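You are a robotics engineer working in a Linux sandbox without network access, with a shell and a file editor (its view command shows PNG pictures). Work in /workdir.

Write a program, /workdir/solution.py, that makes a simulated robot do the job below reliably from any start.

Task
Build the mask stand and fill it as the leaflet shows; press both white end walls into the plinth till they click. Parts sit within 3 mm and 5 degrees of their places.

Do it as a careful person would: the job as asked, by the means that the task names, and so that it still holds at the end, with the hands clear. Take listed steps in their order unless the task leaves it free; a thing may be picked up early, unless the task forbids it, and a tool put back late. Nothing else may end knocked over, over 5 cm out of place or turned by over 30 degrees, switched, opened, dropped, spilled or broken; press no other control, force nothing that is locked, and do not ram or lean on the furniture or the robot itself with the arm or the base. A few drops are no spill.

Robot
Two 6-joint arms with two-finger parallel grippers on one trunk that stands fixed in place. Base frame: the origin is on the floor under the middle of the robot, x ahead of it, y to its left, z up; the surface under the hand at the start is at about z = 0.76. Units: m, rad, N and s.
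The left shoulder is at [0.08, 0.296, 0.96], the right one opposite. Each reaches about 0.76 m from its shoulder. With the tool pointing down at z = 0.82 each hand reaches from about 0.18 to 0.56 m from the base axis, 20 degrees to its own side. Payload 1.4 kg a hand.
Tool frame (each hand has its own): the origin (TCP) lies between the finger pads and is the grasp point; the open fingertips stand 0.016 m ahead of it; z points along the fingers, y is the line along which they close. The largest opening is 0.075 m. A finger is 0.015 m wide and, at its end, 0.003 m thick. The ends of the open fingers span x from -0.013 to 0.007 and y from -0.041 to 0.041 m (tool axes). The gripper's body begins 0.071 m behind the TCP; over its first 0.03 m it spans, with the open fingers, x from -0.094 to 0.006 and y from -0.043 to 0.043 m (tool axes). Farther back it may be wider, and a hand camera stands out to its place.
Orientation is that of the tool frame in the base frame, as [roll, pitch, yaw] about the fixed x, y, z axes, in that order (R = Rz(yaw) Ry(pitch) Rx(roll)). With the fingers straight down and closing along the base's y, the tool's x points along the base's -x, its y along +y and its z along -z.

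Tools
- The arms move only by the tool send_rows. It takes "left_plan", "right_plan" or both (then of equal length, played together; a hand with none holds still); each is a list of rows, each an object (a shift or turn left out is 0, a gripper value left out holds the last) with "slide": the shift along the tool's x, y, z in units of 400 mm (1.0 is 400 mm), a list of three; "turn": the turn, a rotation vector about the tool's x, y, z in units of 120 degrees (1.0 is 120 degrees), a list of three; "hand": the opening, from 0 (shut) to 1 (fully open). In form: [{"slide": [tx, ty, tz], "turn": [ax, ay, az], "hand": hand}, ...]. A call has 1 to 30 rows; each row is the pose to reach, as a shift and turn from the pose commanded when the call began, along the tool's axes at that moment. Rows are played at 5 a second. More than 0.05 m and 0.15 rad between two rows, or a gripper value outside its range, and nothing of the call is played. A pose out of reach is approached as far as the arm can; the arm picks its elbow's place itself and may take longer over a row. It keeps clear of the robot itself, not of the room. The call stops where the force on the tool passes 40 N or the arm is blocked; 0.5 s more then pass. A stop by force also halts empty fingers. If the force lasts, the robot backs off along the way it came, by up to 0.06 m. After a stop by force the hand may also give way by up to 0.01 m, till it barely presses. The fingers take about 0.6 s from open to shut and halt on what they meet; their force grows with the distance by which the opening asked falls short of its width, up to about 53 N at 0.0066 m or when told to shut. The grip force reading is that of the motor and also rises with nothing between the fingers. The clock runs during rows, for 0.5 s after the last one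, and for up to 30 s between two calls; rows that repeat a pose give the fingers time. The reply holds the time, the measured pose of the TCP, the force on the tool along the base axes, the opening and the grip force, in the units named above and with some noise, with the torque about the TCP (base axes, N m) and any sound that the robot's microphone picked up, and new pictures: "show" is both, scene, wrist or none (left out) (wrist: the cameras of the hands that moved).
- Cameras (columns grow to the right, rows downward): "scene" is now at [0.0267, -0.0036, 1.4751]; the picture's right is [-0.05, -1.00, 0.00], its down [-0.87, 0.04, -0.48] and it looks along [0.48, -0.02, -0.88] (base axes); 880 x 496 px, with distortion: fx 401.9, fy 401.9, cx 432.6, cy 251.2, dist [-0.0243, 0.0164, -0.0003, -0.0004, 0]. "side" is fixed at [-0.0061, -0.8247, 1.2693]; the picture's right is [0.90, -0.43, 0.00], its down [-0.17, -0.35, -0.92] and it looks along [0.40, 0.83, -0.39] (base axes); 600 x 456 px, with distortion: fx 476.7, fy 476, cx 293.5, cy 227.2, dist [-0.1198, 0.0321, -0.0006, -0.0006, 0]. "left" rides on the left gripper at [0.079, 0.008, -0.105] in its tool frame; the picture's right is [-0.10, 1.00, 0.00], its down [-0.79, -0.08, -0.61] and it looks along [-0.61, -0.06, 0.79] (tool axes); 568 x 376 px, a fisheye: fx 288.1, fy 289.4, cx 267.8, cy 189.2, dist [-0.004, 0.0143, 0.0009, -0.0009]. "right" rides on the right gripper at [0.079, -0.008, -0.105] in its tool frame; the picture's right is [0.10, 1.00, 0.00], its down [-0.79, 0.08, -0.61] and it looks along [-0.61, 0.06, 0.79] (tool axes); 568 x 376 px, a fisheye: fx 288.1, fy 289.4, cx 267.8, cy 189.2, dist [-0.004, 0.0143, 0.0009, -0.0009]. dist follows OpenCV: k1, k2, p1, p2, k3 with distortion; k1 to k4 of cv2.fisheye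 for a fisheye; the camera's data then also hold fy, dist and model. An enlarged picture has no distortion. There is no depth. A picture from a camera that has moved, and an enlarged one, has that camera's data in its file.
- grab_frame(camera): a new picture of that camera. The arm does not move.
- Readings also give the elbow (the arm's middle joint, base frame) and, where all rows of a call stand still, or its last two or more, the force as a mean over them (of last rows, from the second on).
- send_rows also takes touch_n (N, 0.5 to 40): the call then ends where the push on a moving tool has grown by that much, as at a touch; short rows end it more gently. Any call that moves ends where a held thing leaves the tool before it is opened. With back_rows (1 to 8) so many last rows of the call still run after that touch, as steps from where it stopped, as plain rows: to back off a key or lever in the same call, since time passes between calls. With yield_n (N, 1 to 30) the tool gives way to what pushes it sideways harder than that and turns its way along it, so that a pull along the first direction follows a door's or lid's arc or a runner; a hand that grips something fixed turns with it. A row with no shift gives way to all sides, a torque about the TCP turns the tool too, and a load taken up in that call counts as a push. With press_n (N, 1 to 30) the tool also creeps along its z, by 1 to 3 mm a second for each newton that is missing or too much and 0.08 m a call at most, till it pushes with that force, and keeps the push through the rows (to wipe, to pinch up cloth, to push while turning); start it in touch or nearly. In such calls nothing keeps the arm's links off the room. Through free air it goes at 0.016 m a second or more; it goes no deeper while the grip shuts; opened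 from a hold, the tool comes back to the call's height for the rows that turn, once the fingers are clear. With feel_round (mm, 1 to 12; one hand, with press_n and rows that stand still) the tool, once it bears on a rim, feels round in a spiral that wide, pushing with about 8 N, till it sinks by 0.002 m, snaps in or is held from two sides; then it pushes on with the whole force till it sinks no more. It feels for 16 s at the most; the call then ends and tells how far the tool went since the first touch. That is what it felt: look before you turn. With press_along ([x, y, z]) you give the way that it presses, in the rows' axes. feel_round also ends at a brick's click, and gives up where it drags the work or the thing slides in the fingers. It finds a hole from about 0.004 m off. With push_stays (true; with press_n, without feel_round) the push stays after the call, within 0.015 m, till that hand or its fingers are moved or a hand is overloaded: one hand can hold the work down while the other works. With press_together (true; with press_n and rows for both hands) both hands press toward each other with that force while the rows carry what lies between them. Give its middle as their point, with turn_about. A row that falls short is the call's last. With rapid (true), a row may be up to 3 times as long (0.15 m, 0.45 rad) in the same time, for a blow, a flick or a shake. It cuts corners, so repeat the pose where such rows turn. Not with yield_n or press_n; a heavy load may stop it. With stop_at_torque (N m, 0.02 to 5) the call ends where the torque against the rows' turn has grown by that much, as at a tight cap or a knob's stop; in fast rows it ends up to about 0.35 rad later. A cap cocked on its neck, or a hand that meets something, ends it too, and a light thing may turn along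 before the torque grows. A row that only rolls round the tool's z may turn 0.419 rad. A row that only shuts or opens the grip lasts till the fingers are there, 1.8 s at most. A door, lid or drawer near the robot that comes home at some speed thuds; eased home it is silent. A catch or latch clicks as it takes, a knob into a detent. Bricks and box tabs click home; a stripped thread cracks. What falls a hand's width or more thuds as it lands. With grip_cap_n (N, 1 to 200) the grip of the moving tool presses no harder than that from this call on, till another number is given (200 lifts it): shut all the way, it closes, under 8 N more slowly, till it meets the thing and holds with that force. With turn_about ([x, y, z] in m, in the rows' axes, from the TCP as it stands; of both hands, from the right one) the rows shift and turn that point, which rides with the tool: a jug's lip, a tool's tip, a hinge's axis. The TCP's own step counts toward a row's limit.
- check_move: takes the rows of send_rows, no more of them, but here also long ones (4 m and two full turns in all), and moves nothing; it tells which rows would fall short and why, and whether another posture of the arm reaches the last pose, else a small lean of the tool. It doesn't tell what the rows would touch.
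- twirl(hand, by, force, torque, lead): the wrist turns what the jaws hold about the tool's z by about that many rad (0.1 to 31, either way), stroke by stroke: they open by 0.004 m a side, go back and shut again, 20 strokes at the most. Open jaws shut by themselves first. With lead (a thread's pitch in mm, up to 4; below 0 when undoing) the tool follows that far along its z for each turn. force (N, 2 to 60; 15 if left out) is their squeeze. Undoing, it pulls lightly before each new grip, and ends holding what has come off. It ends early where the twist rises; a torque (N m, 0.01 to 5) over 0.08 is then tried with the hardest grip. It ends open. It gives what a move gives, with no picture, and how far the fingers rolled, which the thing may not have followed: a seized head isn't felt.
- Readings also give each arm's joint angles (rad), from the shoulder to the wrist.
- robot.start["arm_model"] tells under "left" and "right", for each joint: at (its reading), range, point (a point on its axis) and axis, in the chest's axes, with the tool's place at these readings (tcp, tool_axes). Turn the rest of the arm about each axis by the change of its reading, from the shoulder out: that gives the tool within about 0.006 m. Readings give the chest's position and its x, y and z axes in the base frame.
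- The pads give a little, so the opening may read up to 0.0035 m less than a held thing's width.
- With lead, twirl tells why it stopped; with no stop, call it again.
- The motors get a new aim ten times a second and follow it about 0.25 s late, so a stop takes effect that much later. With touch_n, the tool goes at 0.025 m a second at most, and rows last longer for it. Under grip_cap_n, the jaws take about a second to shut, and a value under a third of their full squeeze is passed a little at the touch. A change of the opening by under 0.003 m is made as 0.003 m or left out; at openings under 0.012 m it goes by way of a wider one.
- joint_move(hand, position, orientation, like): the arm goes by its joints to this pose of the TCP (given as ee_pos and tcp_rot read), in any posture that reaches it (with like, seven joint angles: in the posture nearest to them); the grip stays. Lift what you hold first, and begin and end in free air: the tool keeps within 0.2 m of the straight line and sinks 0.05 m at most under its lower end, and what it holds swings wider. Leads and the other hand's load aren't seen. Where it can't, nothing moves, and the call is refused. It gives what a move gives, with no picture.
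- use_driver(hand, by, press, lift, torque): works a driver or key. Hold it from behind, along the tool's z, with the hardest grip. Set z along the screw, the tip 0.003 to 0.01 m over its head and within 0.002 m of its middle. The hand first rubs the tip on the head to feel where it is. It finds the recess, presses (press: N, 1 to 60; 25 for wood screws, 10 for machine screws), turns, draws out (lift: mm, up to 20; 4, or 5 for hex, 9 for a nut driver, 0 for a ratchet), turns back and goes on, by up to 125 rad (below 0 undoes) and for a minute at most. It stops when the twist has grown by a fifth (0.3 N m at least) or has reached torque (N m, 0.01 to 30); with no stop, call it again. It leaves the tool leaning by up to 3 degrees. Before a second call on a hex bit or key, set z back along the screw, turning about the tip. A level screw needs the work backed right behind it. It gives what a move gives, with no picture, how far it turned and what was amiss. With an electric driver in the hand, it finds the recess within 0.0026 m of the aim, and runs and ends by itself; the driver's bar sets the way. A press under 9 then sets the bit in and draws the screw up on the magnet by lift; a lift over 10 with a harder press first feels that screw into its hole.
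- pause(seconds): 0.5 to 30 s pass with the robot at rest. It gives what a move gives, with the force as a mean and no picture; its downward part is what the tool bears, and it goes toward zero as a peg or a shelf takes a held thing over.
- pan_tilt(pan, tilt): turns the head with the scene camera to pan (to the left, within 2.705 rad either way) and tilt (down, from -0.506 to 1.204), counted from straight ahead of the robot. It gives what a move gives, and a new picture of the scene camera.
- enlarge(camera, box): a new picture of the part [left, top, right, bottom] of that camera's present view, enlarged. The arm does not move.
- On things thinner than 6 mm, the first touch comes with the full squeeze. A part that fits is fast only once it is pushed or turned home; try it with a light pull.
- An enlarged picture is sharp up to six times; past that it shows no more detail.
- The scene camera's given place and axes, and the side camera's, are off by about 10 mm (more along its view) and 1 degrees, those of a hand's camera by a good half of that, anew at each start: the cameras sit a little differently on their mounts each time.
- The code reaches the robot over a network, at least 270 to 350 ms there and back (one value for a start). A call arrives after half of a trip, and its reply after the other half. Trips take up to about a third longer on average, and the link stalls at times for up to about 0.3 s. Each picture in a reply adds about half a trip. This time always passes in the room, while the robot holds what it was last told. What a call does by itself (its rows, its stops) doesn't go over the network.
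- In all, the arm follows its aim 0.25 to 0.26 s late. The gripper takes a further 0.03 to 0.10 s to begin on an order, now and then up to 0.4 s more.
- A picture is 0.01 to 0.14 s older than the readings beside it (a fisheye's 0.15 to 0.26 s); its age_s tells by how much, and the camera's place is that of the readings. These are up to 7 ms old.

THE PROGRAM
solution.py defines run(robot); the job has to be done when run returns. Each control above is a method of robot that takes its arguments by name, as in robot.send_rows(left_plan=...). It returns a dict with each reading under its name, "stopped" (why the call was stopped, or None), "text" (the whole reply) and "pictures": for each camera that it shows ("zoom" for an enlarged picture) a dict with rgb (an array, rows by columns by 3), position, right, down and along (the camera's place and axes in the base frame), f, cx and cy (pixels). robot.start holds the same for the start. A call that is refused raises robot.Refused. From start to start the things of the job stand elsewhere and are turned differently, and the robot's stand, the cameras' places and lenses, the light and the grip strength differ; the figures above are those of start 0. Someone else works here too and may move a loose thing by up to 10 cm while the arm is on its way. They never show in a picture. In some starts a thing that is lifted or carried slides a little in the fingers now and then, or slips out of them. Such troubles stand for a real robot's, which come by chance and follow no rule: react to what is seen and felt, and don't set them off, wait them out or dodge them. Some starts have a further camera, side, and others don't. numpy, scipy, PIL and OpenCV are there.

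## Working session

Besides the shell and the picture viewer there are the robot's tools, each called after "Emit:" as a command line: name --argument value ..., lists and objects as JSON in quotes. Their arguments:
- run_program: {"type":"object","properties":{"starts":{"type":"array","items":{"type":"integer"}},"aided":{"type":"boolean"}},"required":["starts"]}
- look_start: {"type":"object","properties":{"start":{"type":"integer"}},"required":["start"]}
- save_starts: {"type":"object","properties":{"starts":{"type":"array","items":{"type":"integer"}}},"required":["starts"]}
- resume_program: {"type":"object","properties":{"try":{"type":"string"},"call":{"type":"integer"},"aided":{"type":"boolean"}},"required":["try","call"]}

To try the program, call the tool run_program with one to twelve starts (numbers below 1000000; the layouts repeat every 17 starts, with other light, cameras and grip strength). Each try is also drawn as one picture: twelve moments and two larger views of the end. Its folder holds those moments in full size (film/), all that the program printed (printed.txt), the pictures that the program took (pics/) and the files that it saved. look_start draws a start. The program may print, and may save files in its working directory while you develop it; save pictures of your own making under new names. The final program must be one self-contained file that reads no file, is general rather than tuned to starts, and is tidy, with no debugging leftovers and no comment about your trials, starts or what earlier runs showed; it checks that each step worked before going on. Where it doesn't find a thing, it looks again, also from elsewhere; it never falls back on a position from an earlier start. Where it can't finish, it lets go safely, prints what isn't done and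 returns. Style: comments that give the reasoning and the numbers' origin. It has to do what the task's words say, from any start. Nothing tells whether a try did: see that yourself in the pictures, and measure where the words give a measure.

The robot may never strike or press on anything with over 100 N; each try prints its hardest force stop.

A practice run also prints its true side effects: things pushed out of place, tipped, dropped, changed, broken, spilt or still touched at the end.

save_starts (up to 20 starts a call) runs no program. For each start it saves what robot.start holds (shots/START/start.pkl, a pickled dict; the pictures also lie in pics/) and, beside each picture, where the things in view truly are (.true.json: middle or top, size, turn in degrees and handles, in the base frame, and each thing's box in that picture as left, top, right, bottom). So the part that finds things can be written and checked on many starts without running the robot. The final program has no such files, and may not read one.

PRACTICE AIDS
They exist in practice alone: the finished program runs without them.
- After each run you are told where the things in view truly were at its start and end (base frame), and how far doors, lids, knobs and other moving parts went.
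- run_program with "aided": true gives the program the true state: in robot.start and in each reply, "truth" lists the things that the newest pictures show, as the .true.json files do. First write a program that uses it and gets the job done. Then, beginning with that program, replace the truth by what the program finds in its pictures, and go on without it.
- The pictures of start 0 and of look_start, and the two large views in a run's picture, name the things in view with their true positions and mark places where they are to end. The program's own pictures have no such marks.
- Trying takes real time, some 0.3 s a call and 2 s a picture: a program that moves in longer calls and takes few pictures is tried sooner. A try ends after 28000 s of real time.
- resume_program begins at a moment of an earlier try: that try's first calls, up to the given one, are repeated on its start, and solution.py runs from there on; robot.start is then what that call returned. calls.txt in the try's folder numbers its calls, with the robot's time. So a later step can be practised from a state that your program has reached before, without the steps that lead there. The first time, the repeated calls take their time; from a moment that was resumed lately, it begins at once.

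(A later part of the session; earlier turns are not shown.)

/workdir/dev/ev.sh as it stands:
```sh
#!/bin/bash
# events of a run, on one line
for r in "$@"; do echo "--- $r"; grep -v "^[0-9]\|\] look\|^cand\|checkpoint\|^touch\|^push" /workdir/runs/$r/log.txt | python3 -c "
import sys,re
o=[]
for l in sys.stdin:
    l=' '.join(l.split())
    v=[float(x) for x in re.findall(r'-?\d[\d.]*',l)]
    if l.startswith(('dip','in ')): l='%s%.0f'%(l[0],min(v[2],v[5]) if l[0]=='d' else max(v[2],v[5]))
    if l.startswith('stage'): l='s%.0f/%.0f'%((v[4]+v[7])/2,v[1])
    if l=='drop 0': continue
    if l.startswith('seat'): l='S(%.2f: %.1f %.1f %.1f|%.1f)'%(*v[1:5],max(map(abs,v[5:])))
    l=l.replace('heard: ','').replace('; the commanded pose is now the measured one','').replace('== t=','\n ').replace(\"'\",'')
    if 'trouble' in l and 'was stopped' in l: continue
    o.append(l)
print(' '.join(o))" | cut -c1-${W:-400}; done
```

```bash
cd /workdir; W=700 dev/ev.sh 055_start170 055_start172 055_start173 055_start175 055_start177 055_start178 055_start181 055_start183 055_start184 055_start186 | cut -c1-420
```

```text
--- 055_start170

 82 [left wall] lying [ 0.34 114.99 -11.11 0.71 289.99 -11.23] [ 1. -0. 0.01] stroker left 1.8 [ 0.21 -0.35 -0.91] [ 0.03 0.94 -0.35] slope 22 lying [ 1.13 114.95 -11.22 2.1 289.95 -11.18] [ 1. -0.01 0.01] stroker left 1.8 [ 0.21 -0.35 -0.91] [ 0.03 0.94 -0.35] slope 22 start [-1.77 -0.3 -2.18] [ 1. -0.02 0.01] stroker left 1.8 [ 0.21 -0.35 -0.91] [ 0.03 0.94 -0.35] slope 22 start [0.21 0.14 2.71] [ 1. -0.02 0.01] st
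 145 [left wall] 
 152 [left wall] plan left wall 1.0 skid 0.19 5 d-10 steer [-1.34 -2.09 -0.81 -0.67 -2.1 -1.16] steer [-0.14 -2.4 2.29 -0.04 -2.4 1.81] steer [ 0.9 -1.47 1.22 0.67 -1.47 0.63] steer [ 0.34 0.93 -3.45 0.39 0.93 -3.38] steer [ 0.38 0.75 -1.36 0.11 0.75 -1.28] i-9 S(0.94: -0.5 -0.1 1.6|0.3) 
 265 [right wall] plan right wall 0.8 skid -0.24 3 d-10 steer [ 0.45 2.29 -1.08 0.67 2.29 -0.23] steer [ 0.32 1.96 -0.46 0.55 1.96 0.17] steer [-0.03 1.93 -0.64 -0.27 1.93 -0.12] steer [-0.73 1.37 0.3 -0.78 1.37 1.19] steer [ 0.05 -0.47 -0.01 0.16 -0.47 -0.4 ] i-8 s2/0 S(0.91: 0.3 -0.0 1.3|0.2) [146] snap again left wall l 28.512979500571316 [163] snap again right wall r 27.914691472412873 
 446 [blue panel] plan blue panel 1.3 d-12 i-12 s73/0 s50/4 s21/4 s0/5 S(0.98: 0.2 0.0 0.6|0.2) 
 563 [orange panel] plan orange panel 1.2 d-8 i-10 s74/5 s46/5 s17/4 s0/6 S(0.98: -0.1 0.2 1.3|0.2) 
 675 [green panel] plan green panel 1.3 d-4 i-8 s82/2 s52/0 s25/1 s3/3 S(0.98: 0.5 -0.2 0.3|0.2) 
 788 [yellow bundle] plan yellow bundle 1.5 d-5 i-7 s28/2 s3/3 S(0.95: 1.7 -1.5 0.2|0.2) S(0.97: 1.0 -0.8 0.2|0.2) S(0.97: -2.5 0.8 0.1|0.1) S(0.96: 0.1 0.3 0.2|0.2) S(0.88: 0.1 0.1 0.0|0.1) 
 1001 [blue bundle] plan blue bundle 2.2 trouble the blue bundle slid in the fingers 
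 1049 [blue bundle] stale blue bundle 104 0.5192307692307693 lying [ -0.45 122.03 -10.58 3.46 296.99 -10.8 ] [ 1. -0.02 0. ] stroker left 1.9 [ 0.2 0.06 -0.98] [ 0.03 -1. -0.05] slope 21 lying [ -0.12 121.9 -10.63 4.01 296.85 -10.98] [ 1. -0.02 0.01] stroker left 1.9 [ 0.2 0.06 -0.98] [ 0.03 -1. -0.05] slope 21 start [-0.56 1.43 -7.27] [ 1. -0.03 0.01] stroker left 1.9 [ 0.2 0.06 -0.98] [ 0.03 -1. -0.05] slope 21 sta
 1113 [blue bundle] plan blue bundle 2.3 d-14 i-12 s71/0 s43/0 s14/0 s4/1 S(0.82: -0.2 -2.4 0.3|0.1) S(0.84: 0.6 0.1 -0.2|0.6) S(0.90: 0.2 -0.4 0.0|0.4) 
 1283 [header rail] plan header rail 1.1 d-4 i-5 s1/1 S(0.99: 0.1 0.1 1.4|0.5) again left wall l 35.62372804746859 again right wall r 35.31812565808101 # end t=1469 real=1907 calls=610
--- 055_start172

 76 [left wall] 
 168 [left wall] plan left wall 1.6 skid 0.37 6 d-6 steer [ 0.63 -1.59 -0.14 0.54 -1.59 -0.58] steer [-0.17 -0.93 0.03 0.37 -0.93 -0.44] steer [ 1.04 -1.1 7.62 0.97 -1.11 6.63] steer [-0.22 -0.64 -1.23 0.24 -0.64 -1.36] i-8 s2/0 S(0.83: 0.3 0.2 2.0|0.1) 
 306 [right wall] plan right wall 0.9 skid 0.16 4 d-9 steer [ 0.41 -1.99 0.86 0.77 -1.99 0.26] steer [ 0.54 -1.96 0.25 0.7 -1.96 -0.34] steer [ 0.36 -2.08 -0.18 0.2 -2.08 -0.76] steer [-0.85 -1.83 0.05 0.09 -1.83 -0.32] steer [ 0.16 0.14 -1.13 -0.25 0.14 -1.33] i-9 S(0.92: 0.0 -0.1 1.2|0.4) [145] snap again left wall l 21.034733181098353 [160] snap again right wall r 20.563316853076014 
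 492 [blue panel] plan blue panel 1.6 d-11 i-10 s74/0 s49/4 s24/5 s1/6 S(0.94: 0.5 0.0 0.6|0.2) 
 617 [orange panel] plan orange panel 1.4 [243] pop d-8 [244] snap i-10 s74/6 s45/5 s16/4 s-1/4 S(0.98: 0.8 0.0 0.0|0.1) 
 732 [green panel] plan green panel 1.4 d-6 i-9 s82/6 s54/4 s25/3 s1/4 S(0.97: 0.2 -0.1 0.4|0.5) 
 860 [yellow bundle] plan yellow bundle 2.6 d-2 d-2 i-7 s30/4 s0/2 S(0.87: 0.5 1.3 0.5|0.2) S(0.86: -0.2 -0.4 0.5|0.2) S(0.93: -0.2 -0.1 0.9|0.3) 
 1015 [blue bundle] plan blue bundle 2.9 d-7 i-7 s82/2 s57/5 s29/5 s2/4 S(0.85: 0.1 -1.6 0.3|0.1) S(0.82: 0.6 -0.4 0.4|0.2) S(0.90: 0.0 -0.7 0.8|0.1) 
 1170 [header rail] plan header rail 1.2 d-9 i-9 s3/3 S(0.97: 0.6 -0.1 2.3|0.6) trouble the header rail does not sit in its place 
 1277 [header rail] plan header rail 1.3 s2/2 S(0.95: 0.2 -0.5 2.1|0.3) trouble the header rail does not sit in its place 
 1330 [header rail] plan header rail 1.4 s2/2 S(0.97: -0.1 -0.4 2.0|0.2) again left wall l 31.51301318503199 again right wall r 33.203011911572126 # end t=1479 real=1858 calls=597
--- 055_start173

 76 [left wall] 
 86 [left wall] plan left wall 1.3 skid -0.32 7 d-8 steer [-1.4 0.92 -1.63 -1.31 0.92 -1.26] steer [-0.37 1.41 1.35 0.16 1.4 1.73] steer [-2.48 2.62 6.78 -2.54 2.61 8.24] steer [ 0.28 0.17 -1.06 0.42 0.17 -1.11] i-8 s2/0 S(0.87: 0.3 -0.1 1.9|0.3) 
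 205 [right wall] plan right wall 0.9 skid 0.17 3 d-1 d-8 steer [ 0.27 -1.99 -1.06 0.12 -1.99 -1.6 ] steer [-0.99 -2.4 0.49 -0.66 -2.4 -0.16] steer [ 0.41 -1.49 1.57 0.42 -1.49 0.92] steer [-0.28 -0.06 -0.8 -0.13 -0.06 -0.39] i-8 s4/1 S(0.92: -0.1 -0.4 1.6|0.4) [124] snap again left wall l 16.77915373312969 [141] snap again right wall r 29.021026859847673 
 411 [blue panel] plan blue panel 1.4 [171] pop d-4 [172] snap i-8 s79/0 s55/4 s29/5 s1/6 S(0.96: 0.2 0.0 0.2|0.6) 
 537 [orange panel] plan orange panel 1.2 d-12 i-11 s71/4 s42/3 s15/4 s1/4 S(0.95: 0.4 0.2 0.2|0.2) 
 657 [green panel] plan green panel 1.3 d-5 i-8 s83/3 s55/2 s26/1 s1/3 S(0.95: 0.5 -1.0 -0.0|0.6) 
 767 [yellow bundle] plan yellow bundle 1.8 d-4 i-9 s26/0 s5/3 S(0.85: 0.4 -2.5 0.1|0.3) S(0.89: -0.6 1.2 -0.0|0.1) S(0.87: 1.6 -0.5 0.0|0.1) S(0.90: -1.0 0.5 0.0|0.1) S(0.91: -0.9 0.4 0.1|0.2) 
 954 [blue bundle] plan blue bundle 2.4 d-12 i-12 s76/0 s44/0 s22/6 s1/4 S(0.84: 1.8 -0.3 -0.0|0.1) S(0.88: 2.5 -1.2 -0.1|0.0) S(0.86: -1.3 -0.8 -0.1|0.1) S(0.84: -1.4 0.8 0.1|0.2) S(0.86: -1.8 -0.2 -0.1|0.1) S(0.86: 0.9 -0.8 -0.1|0.2) S(0.94: 1.0 -1.0 0.1|0.2) 
 1203 [header rail] plan header rail 4.9 floor [ 5.32 -2.49 8.39] floor [ 6.55 -2.05 0.88] handover left [0.34 0.01 0.98] [ 0.4 -0.83 0.39] [ 0. 0. 32.] [541] pop [542] pop d-5 i-8 s2/2 S(0.93: -0.0 0.7 1.6|0.2) [568] snap again left wall l 14.009282636880448 [583] snap again right wall r 23.46188398232333 # end t=1459 real=1886 calls=587
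--- 055_start175

 81 [left wall] lying [-13.85 115.89 1.04 22.96 286.93 -2.55] [ 0.97 -0.21 -0.09] stroker left 0.9 [ 0.57 -0.13 -0.81] [ 0.02 0.99 -0.15] slope 2 lying [-14.01 115.12 2.64 22.94 286.11 -2.04] [ 0.97 -0.21 -0.09] stroker left 0.9 [ 0.57 -0.13 -0.81] [ 0.02 0.99 -0.15] slope 2 start [-0.24 1.34 0.46] [ 0.97 -0.21 -0.09] start [-0.1 0.16 1.23] end [-1.39 -1.39 -4.76] 
 124 [left wall] lying [ 3.32 180.93 -10.73 43.7 351.21 -11.63] [ 0.97 -0.23 0.01] stroker left 4.5 [ 0.33 -0.24 -0.91] [ 0.37 0.92 -0.11] slope 33 lying [ 3.2 180.88 -11.19 43.43 351.19 -11.92] [ 0.97 -0.23 0.01] stroker left 5.2 [ 0.36 -0.24 -0.9 ] [ 0.37 0.92 -0.1 ] slope 35 start [ 0.26 -0.58 1.67] [ 0.97 -0.23 0.02] stroker left 5.1 [ 0.36 -0.24 -0.9 ] [ 0.37 0.92 -0.1 ] slope 34 start [-0.68 -2.33 -0.3 ] [ 0.97
 192 [left wall] 
 199 [left wall] plan left wall 1.0 skid -0.29 5 d-7 steer [-0.35 1.35 1.58 0.33 1.35 1.63] steer [ 0.47 0.07 -0.76 0.05 0.07 -0.48] i-8 s5/3 S(0.93: 0.4 -0.2 1.5|0.0) 
 310 [right wall] plan right wall 0.8 skid 0.16 3 d-9 steer [-0.09 -1.49 0.69 -0.08 -1.49 0.16] steer [-0.5 -0.22 -0.87 -0.6 -0.22 -0.87] i-9 s3/0 S(0.90: 0.2 -0.4 1.2|0.3) [154] snap again left wall l 15.670673246545599 [171] snap again right wall r 29.91354208381214 
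 474 [blue panel] plan blue panel 1.4 d-14 i-11 s78/0 s56/6 s28/6 s2/7 S(0.92: 0.6 0.0 0.6|0.1) 
 602 [orange panel] plan orange panel 1.3 d-9 i-9 s74/5 s44/3 s12/4 s-4/2 S(0.97: 0.3 0.2 0.2|0.1) 
 715 [green panel] plan green panel 1.3 d-6 i-8 s83/4 s56/4 s25/1 s1/3 S(0.97: 0.4 -0.8 0.2|0.3) 
 829 [yellow bundle] plan yellow bundle 1.6 d-10 i-7 s30/4 s3/3 S(0.92: 0.5 -0.1 0.3|1.0) S(0.85: -0.3 -0.1 -0.1|0.5) 
 944 [blue bundle] plan blue bundle 6.6 handover left [0.5 0.04 0.97] [-0.41 0.06 0.91] [ 0. 45. 93.] d-9 i-10 s80/1 s54/3 s24/2 s2/1 S(0.82: 2.6 1.1 0.5|0.1) S(0.82: -0.6 -1.3 0.5|0.1) S(0.84: -0.8 0.1 0.5|0.2) S(0.90: -0.7 0.4 0.3|0.1) 
 1178 [header rail] plan header rail 1.1 [514] pop d-6 i-7 s3/3 S(0.94: 0.5 -0.1 1.5|0.5) [540] snap again left wall l 13.403730823916154 again right wall r 35.01399720111944 # end t=1357 real=1745 calls=563
--- 055_start177

 82 [left wall] 
 103 [left wall] plan left wall 0.9 skid -0.18 5 d-9 steer [ 0.14 1.11 -1.86 0.44 1.11 -1.55] steer [ 0.4 -0.52 0.93 0.17 -0.52 0.94] i-6 s3/0 S(0.96: -0.0 -0.3 1.5|0.2) 
 217 [right wall] plan right wall 0.8 skid -0.22 3 d-9 steer [0.28 1.86 0.13 0.37 1.86 0.68] steer [ 0.74 1.93 -0.08 1.29 1.93 0.49] steer [-0.38 1.02 -0.26 -0.29 1.02 -0.04] steer [-0.19 0.18 -0.64 -0.41 0.18 -0.74] i-9 s3/0 S(0.93: 0.1 -0.4 1.1|0.2) [125] snap again left wall l 23.51701511671921 [141] snap again right wall r 24.950150300148493 
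 408 [blue panel] plan blue panel 1.3 d-11 i-11 s79/3 s54/6 s26/5 s-1/5 S(0.97: -0.2 0.0 1.0|0.3) 
 528 [orange panel] plan orange panel 1.3 d-7 i-8 s75/5 s46/5 s18/3 s0/5 S(0.98: 0.3 0.2 1.1|0.4) 
 642 [green panel] plan green panel 1.3 d-6 i-10 s73/0 s48/2 s7/1 [291] pop s-2/0 [295] snap S(0.95: 0.1 -0.6 1.3|0.9) 
 754 [yellow bundle] plan yellow bundle 1.4 d-5 i-8 s27/1 s4/2 S(0.92: -1.4 0.2 -0.1|0.6) S(0.93: 0.9 -0.7 0.0|0.5) S(0.95: 0.6 -0.5 0.5|0.3) 
 896 [blue bundle] plan blue bundle 2.2 d-13 i-12 s74/0 s46/0 s22/4 s2/3 S(0.82: 1.7 -1.2 0.2|0.2) S(0.79: -3.1 2.8 0.3|0.2) S(0.85: -1.1 1.7 -0.1|0.2) S(0.76: 2.9 0.0 -0.0|0.3) S(0.78: 1.8 1.0 -0.1|0.3) S(0.84: -2.1 1.8 -0.1|0.1) S(0.96: -2.6 1.8 0.2|0.2) trouble the blue bundle does not sit in its place 
 1148 [blue bundle] plan blue bundle 2.6 S(0.89: -0.2 0.6 0.3|0.1) S(0.93: -0.4 0.9 0.3|0.1) 
 1198 [header rail] plan header rail 1.0 [520] pop d-2 i-5 s2/2 S(0.97: 0.2 0.3 1.7|0.6) [548] snap again left wall l 22.809866286324436 again right wall r 35.509153749420726 # end t=1382 real=1767 calls=571
--- 055_start178

 78 [left wall] 
 87 [left wall] plan left wall 1.0 skid -0.25 5 d-9 steer [-0.6 1.84 -0.36 -0.23 1.84 -0. ] steer [ 0.24 2.21 -0.41 0.8 2.2 0.6 ] steer [-0.27 2.02 1.04 -0.34 2.02 1.4 ] steer [-0.12 1.85 0.51 -0.01 1.85 1.09] steer [-1. -0.86 -0.44 -1.11 -0.87 -0.71] steer [-0.78 -0.64 0.16 -1.11 -0.64 0.33] steer [-0.4 0.47 1.11 -0.09 0.47 1.4 ] i-10 S(0.89: -0.2 -0.0 1.7|0.3) 
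 205 [right wall] plan right wall 0.9 skid 0.66 3 d-1 d-1 d-1 d-1 d-1 d-1 d-1 d-8 steer [0.94 2.33 0.2 0.77 2.33 0.92] steer [1.15 2.26 0.32 1.28 2.26 1.05] steer [0.6 1.99 0.16 0.67 1.99 0.88] steer [0.49 1.71 0.15 0.73 1.71 0.65] steer [-0.05 -0.93 0.28 -0.22 -0.93 0.24] i-7 s4/1 S(0.93: 0.4 0.1 1.1|0.1) [180] snap again left wall l 18.44911922016875 [193] snap again right wall r 18.10220980985471 
 564 [blue panel] plan blue panel 2.2 d-15 i-9 s73/0 s48/3 s25/7 s2/8 S(0.93: -0.4 -0.1 1.5|0.5) 
 696 [orange panel] plan orange panel 1.5 d-14 i-15 s56/0 s30/0 s-2/3 S(0.96: 0.2 -0.0 0.8|0.5) 
 807 [green panel] plan green panel 1.3 d-3 i-6 s83/3 s56/3 s28/5 s-1/5 S(0.95: 0.4 -0.6 0.3|0.9) 
 928 [yellow bundle] plan yellow bundle 2.1 d-12 i-13 s16/0 s1/0 S(0.82: 1.9 -0.9 0.5|0.4) S(0.86: -1.2 1.3 0.3|0.2) S(0.86: 0.5 -2.5 0.5|0.3) S(0.88: -1.0 0.5 0.6|0.5) S(0.91: -0.8 0.2 0.7|0.6) 
 1119 [blue bundle] plan blue bundle 4.4 d-5 [466] pop i-10 [470] snap s75/3 s47/3 s20/4 s2/3 S(0.75: 3.4 1.4 0.6|0.8) S(0.80: -2.0 -0.2 0.6|0.3) S(0.82: -0.1 -0.9 0.6|0.4) S(0.92: -0.1 -0.6 0.7|0.3) 
 1314 [header rail] plan header rail 6.1 floor [ 1.64 -0.42 1.04] floor [3.65 0.71 1.42] floor [2.34 2.09 0.69] handover right [0.35 0. 1.05] [0.22 0.87 0.45] [ 0. 15. 32.] [570] pop [574] pop d-9 i-9 s2/2 S(0.96: 0.1 -0.9 2.0|0.6) trouble the header rail does not sit in its place [604] snap again left wall l 16.78272921785965 [616] snap again right wall r 16.548413821270003 
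 1576 [header rail] plan header rail 1.4 s2/2 S(0.98: -0.1 0.1 1.6|0.7) again left wall l 30.87426112476216 again right wall r 29.243973738190917 # end t=1725 real=2082 calls=678
--- 055_start181

 79 [left wall] 
 88 [left wall] plan left wall 1.2 skid 0.29 5 d-7 steer [-0.27 -1.65 -0.42 -0.21 -1.65 -0.75] steer [-0.79 -1.23 0.56 -0.56 -1.23 0.12] steer [ 3.96 -2.01 8.42 3.95 -2.02 7.24] steer [ 2.21 -2.62 8.38 2.13 -2.63 7.09] steer [ 2.52 -3.12 8.18 2.22 -3.13 6.89] steer [ 2.21 -2.94 8.33 2.69 -2.95 6.93] i1 d-7 steer [ 0.26 -1.81 0.03 0.6 -1.81 -0.42] steer [-0.44 -1.39 -0.03 -0.1 -1.39 -0.26] steer [-0.45 -0. 2.24 -0.35 
 256 [right wall] plan right wall 0.9 skid 0.08 5 d-9 steer [-1.04 -2.52 -1.55 -0.86 -2.52 -2.17] steer [ 0.16 -2.63 1.62 -0.07 -2.63 0.78] steer [ 0.45 -2.35 1.71 0.39 -2.35 0.98] steer [ 0.28 -2. -0.06 0.45 -2. -0.79] steer [ 0.06 -0.21 0.28 -0.09 -0.21 0.21] i-7 s3/1 S(0.92: 0.6 -0.4 1.0|0.2) [137] snap again left wall l 18.814090464330185 [152] snap again right wall r 20.769448716805172 
 443 [blue panel] plan blue panel 4.5 drop 0.03 [183] pop d-16 [184] snap i-14 s68/0 s44/3 s31/4 S(0.96: -0.3 0.0 1.5|0.4) 
 568 [orange panel] plan orange panel 3.3 drop 0.015 [233] pop d-15 i-12 s66/0 s42/4 s19/7 S(0.95: 0.5 0.0 0.2|0.2) 
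 683 [green panel] plan green panel 2.1 trouble the green panel slid in the fingers [290] pop [291] snap again left wall l 31.34788669113119 [303] snap again right wall r 17.21307642462555 
 806 [green panel] plan green panel 2.2 d-13 i-13 s69/0 s45/4 s14/2 s3/4 S(0.98: -0.0 -0.1 -0.1|0.3) 
 926 [yellow bundle] plan yellow bundle 7.4 handover left [0.49 0.02 1.02] [-0.54 0.61 0.57] [ 0. -53. 42.5] handover right [ 0.44 -0.15 0.98] [-0.34 0.65 0.68] [ 0. 15. 81.] d-9 i-9 s32/7 s0/4 S(0.91: 1.7 -1.4 0.1|0.3) S(0.92: -0.1 -0.5 0.1|0.3) S(0.91: -0.1 -0.5 0.1|0.3) 
 1177 [blue bundle] plan blue bundle 10.6 handover left [0.47 0.12 1.04] [-0.58 0.54 0.61] [ 0. -65.5 46. ] handover right [ 0.42 -0.13 1.01] [-0.42 0.58 0.7 ] [ 0. 0. 93.] d-13 i-11 s70/0 s45/2 s20/5 s7/9 S(0.83: 2.2 -1.9 0.1|0.2) S(0.86: -1.8 -0.5 0.1|0.4) S(0.83: 0.0 0.7 0.2|0.1) S(0.94: 0.0 0.6 0.1|0.2) 
 1487 [header rail] plan header rail 6.1 floor [ 3.72 -0.64 7.87] floor [ 0.87 0.79 -0.48] handover right [ 0.29 -0.08 1.06] [0.61 0.78 0.14] [ 0. 15. 22.] [643] pop, pop [644] snap [645] pop d-9 i-9 S(0.94: 0.4 0.1 1.2|0.7) [666] snap again left wall r 18.402717190675947 [677] snap again right wall r 18.63357185297548 # end t=1710 real=2106 calls=681
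--- 055_start183

 81 [left wall] lying [ 7.48 155.46 -10.36 16.62 330.22 -10.87] [ 0.93 -0.05 0.36] stroker left 1.0 [ 0.36 -0.01 -0.93] [-0.28 -0.96 -0.09] slope 9 lying [ 7.25 154.51 -9.96 16.99 329.24 -10.82] [ 0.93 -0.05 0.37] stroker left 1.0 [ 0.39 -0.01 -0.92] [-0.27 -0.96 -0.1 ] slope 11 start [-0.47 -0.77 -0.25] [ 0.93 -0.04 0.36] start [-0.3 -0.78 -0.38] end [ 5.69 -0.17 -0.42] sized 537 0.87 truth 23 [0.534, 0.27, 0.815] m
 137 [left wall] 
 146 [left wall] plan left wall 1.2 skid -0.26 6 d-9 steer [-1.12 1.13 0.2 -0.7 1.13 0.66] steer [-0.58 1.56 -0.96 -0.49 1.56 -0.27] steer [-0.68 1.29 -1.25 -0.25 1.28 -0.77] steer [-0.32 0.63 1.88 -0.73 0.63 2.04] steer [ 0.39 -0.16 -2.17 0.2 -0.16 -2.12] steer [0.06 0.34 1.18 0.07 0.34 1.14] i-6 s4/1 S(0.92: 0.1 0.4 1.8|0.2) 
 280 [right wall] plan right wall 0.9 trouble the right wall slid in the fingers 
 327 [right wall] plan right wall 0.9 skid -0.2 3 d-8 steer [-0.26 1.66 -0.14 -0.28 1.66 0.55] steer [-0.05 1.44 -0.03 0.18 1.43 0.42] steer [-0.57 0.23 -0.94 -0.51 0.23 -0.85] i-9 s3/0 S(0.89: 0.1 -0.2 1.2|0.2) [162] snap again left wall l 20.837706207737934 [177] snap again right wall r 22.227235545609354 
 506 [blue panel] plan blue panel 1.1 d-12 i-12 s75/0 s51/4 s20/2 s2/2 S(0.97: 0.0 -0.0 0.8|0.1) 
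 624 [orange panel] plan orange panel 1.1 d-5 i-7 s73/2 s46/3 s18/3 s1/4 S(0.96: 0.4 0.2 0.8|0.2) 
 731 [green panel] plan green panel 1.3 d-5 i-9 s82/3 s54/3 s24/1 s1/3 S(0.96: 0.4 0.1 0.8|0.2) 
 849 [yellow bundle] plan yellow bundle 1.5 d-4 i-6 s30/3 s4/3 S(0.80: 1.9 -0.7 -0.1|0.8) S(0.78: -0.7 2.3 -0.5|0.2) S(0.78: 0.8 0.7 -0.3|0.2) S(0.91: 0.8 0.5 -0.3|0.1) 
 1029 [blue bundle] plan blue bundle 2.0 d-11 i-12 s77/1 s47/0 s21/1 s4/3 S(0.86: 1.1 -0.9 0.1|0.1) S(0.79: -2.8 0.9 0.1|0.1) S(0.81: -0.8 -0.4 0.1|0.1) S(0.92: -1.1 -0.5 -0.1|0.2) 
 1205 [header rail] plan header rail 1.1 [512] pop d-4 i-7 s3/3 S(0.97: 0.6 0.9 1.0|0.6) again left wall l 31.807703469442746 [557] snap again right wall r 20.519502917955883 # end t=1389 real=1774 calls=561
--- 055_start184

 82 [left wall] 
 93 [left wall] plan left wall 1.0 skid -0.2 5 d-10 steer [ 0.04 1.35 -1.31 -0.04 1.34 -0.45] steer [ 0.42 -0.03 -1.77 0.04 -0.03 -1.52] i-10 S(0.92: -0.6 -0.4 1.6|0.1) 
 189 [right wall] plan right wall 0.8 skid 0.23 3 d-10 steer [-0.46 -2.26 0.81 -0.19 -2.26 0.3 ] steer [-0.36 -2.44 0.12 0.19 -2.44 -0.64] steer [ 0.32 -1.97 0.31 0.76 -1.97 -0.45] steer [ 0.09 -2.11 0.53 0.14 -2.11 0.02] steer [0.77 0.38 0.39 0.75 0.38 0.51] i-7 s3/0 S(0.89: 0.3 -0.7 1.3|0.1) [113] snap again left wall l 17.33060876022536 [125] snap again right wall r 13.964956140282002 
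 365 [blue panel] plan blue panel 1.2 [156] pop d-9 [157] snap i-10 s71/0 s46/3 s18/2 s2/4 S(0.97: 0.6 0.4 1.4|0.2) 
 489 [orange panel] plan orange panel 1.1 d-5 i-10 s68/1 s40/0 s15/3 s3/5 S(0.97: -0.8 0.1 1.5|0.4) 
 604 [green panel] plan green panel 1.3 d-3 i-8 s82/2 [273] pop s54/2 s23/0 s3/2 S(0.96: 0.2 0.1 1.7|0.5) [301] snap again left wall l 13.94130553427476 
 757 [yellow bundle] plan yellow bundle 1.5 d-8 i-8 s30/4 s2/2 S(0.92: -2.0 -1.9 0.3|0.3) S(0.90: -1.3 -1.2 0.3|0.2) S(0.95: -1.3 0.9 0.3|0.2) S(0.98: 0.9 1.4 0.3|0.4) S(0.98: 2.2 1.6 0.3|0.2) S(0.99: 3.2 1.4 0.3|0.1) S(0.89: 3.1 1.2 -0.2|0.0) trouble the yellow bundle does not sit in its place 
 1027 [yellow bundle] plan yellow bundle 1.8 S(0.93: -0.7 0.2 0.2|0.4) S(0.90: -0.8 -0.4 -0.4|0.2) 
 1086 [blue bundle] plan blue bundle 2.1 d-14 i-11 s72/0 s38/0 s14/2 s0/0 S(0.85: 4.0 -1.0 -0.1|0.3) S(0.80: 0.6 1.9 0.3|0.5) S(0.83: 0.0 -0.0 -0.1|0.3) S(0.92: -0.1 -0.5 0.2|0.3) 
 1258 [header rail] plan header rail 1.0 [534] thud [534] stopped in row 30 (right hand): the held thing left the tool 
 1306 [header rail] plan header rail 4.4 floor [-0.14 0.24 0.92] handover right [ 0.42 -0.11 1.02] [-0.51 0.67 0.54] [ 0. 0. 32.] [588] pop d-4 i-5 s3/3 s2/5 S(0.99: 0.4 0.5 1.9|0.4) [618] snap again left wall l 14.225681003031102 [630] snap again right wall r 11.291146974510605 # end t=1562 real=1972 calls=634
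--- 055_start186

 75 [left wall] lying [ -7.33 232.64 -1.53 62.69 392.97 -5.33] [ 0.91 -0.4 -0.06] stroker left 1.0 [ 0.26 -0.01 -0.97] [-0.29 -0.96 -0.07] slope 0 lying [ -8.42 231.83 0.42 62.51 391.72 -4.9 ] [ 0.91 -0.41 -0.06] stroker left 1.0 [ 0.26 -0.01 -0.97] [-0.29 -0.96 -0.07] slope 0 start [-2.01 2.47 0.54] [ 0.92 -0.4 -0.06] stroker left 1.0 [ 0.26 -0.01 -0.97] [-0.29 -0.96 -0.07] slope 0 start [-0.15 0.78 -1.08] [ 0.92 -0
 125 [left wall] lying [ 33.36 210.17 -10.88 66.27 382.04 -10.56] [ 0.98 -0.19 0. ] stroker left 2.4 [ 0.31 0.45 -0.84] [-0. -0.88 -0.47] slope 26 lying [ 33.54 210.42 -11.95 67.67 382.06 -11.61] [ 0.98 -0.2 0.01] stroker left 2.4 [ 0.31 0.45 -0.84] [-0. -0.88 -0.47] slope 25 start [2.64 1.17 5.73] [ 0.98 -0.18 0.02] stroker left 2.4 [ 0.31 0.45 -0.84] [-0. -0.88 -0.47] slope 25 start [ 4.23 -0.34 8.7 ] [ 0.98 -0.19 
 196 [left wall] lying [ 12.09 228.61 -11.11 13.72 403.6 -10.23] [ 1. -0.01 0. ] stroker left 2.0 [ 0.21 0.35 -0.91] [ 0.01 -0.94 -0.35] slope 23 lying [ 11.95 229.28 -11.42 14.73 404.26 -10.76] [ 1. -0.02 0.01] stroker left 1.9 [ 0.21 0.35 -0.91] [ 0.01 -0.94 -0.35] slope 22 start [-0.21 -0.16 2.26] [ 1. -0.01 0.01] stroker left 1.9 [ 0.21 0.35 -0.91] [ 0.01 -0.94 -0.35] slope 22 start [1.93 0.35 3.06] [ 1. -0.01 0.
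 263 [left wall] 
 273 [left wall] plan left wall inf trouble no hand can take the left wall to its place 
 295 [left wall] plan right wall 0.9 skid -0.26 3 d-9 steer [ 0.51 1.49 -0.28 0.44 1.49 -0.21] steer [ 0.02 -0.14 -0.21 -0.14 -0.14 -0.06] i-8 s2/0 S(0.89: -0.3 0.2 1.8|0.3) 
 406 [left wall] plan left wall 3.6 skid 0.55 3 d-6 steer [1.28 1.4 1.49 1.22 1.4 2.05] steer [1.35 0.63 0.35 1.92 0.63 0.69] steer [1.18 0.91 0.27 1.68 0.9 0.78] steer [ 1.29 0.1 -0.25 1.77 0.1 -0.23] steer [ 1.26 -0.43 7.18 2.63 -0.44 7.58] steer [ 1.25 -0.06 6.53 2.59 -0.07 7.36] steer [0.72 0.32 5.95 2.58 0.3 6.87] steer [0.26 0.92 5.66 2.54 0.89 6.59] i2 d-7 steer [1.22 0.91 0.18 0.96 0.91 0.52] steer [1.52 0.16
 849 [blue panel] plan blue panel 1.1 d-11 i-10 s80/3 s51/2 s23/1 s1/3 S(0.96: -0.1 0.1 0.6|0.5) 
 968 [orange panel] plan orange panel 1.1 d-2 d-4 i-10 s70/2 s40/0 s13/0 s1/1 S(0.99: 0.2 0.1 0.1|0.6) 
 1100 [green panel] plan green panel 1.4 d-6 i-8 s82/2 [442] pop s53/1 s22/1 s0/1 S(0.96: -0.5 0.0 1.1|0.8) [467] snap again left wall l 12.946428078817725 
 1249 [yellow bundle] plan yellow bundle 1.4 d-3 i-9 s28/3 s3/3 S(0.88: -0.4 -0.0 0.1|0.2) S(0.94: -0.2 -0.3 -0.0|0.1) 
 1381 [blue bundle] plan blue bundle 2.0 d-9 i-10 s72/0 s44/0 s18/2 s1/0 S(0.85: -2.0 0.1 -0.0|0.1) S(0.85: -0.2 -0.2 -0.1|0.1) S(0.93: -0.7 -0.1 0.1|0.1) 
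 1528 [header rail] plan header rail 4.4 floor [5.5 3.29 6.65] floor [4.4 3.35 2.92] floor [6.02 3.27 2.8 ] trouble the right arm cant reach that far 
 1595 [header rail] handover right [0.5 0.03 1.05] [-0.1 0.81 0.58] [ 0. 30. 32.] [642] pop d-6 i-9 S(0.95: -0.3 0.4 1.8|0.5) [662] snap again left wall l 15.606408939919524 again right wall r 33.53654722835969 # end t=1808 real=2330 calls=683
```

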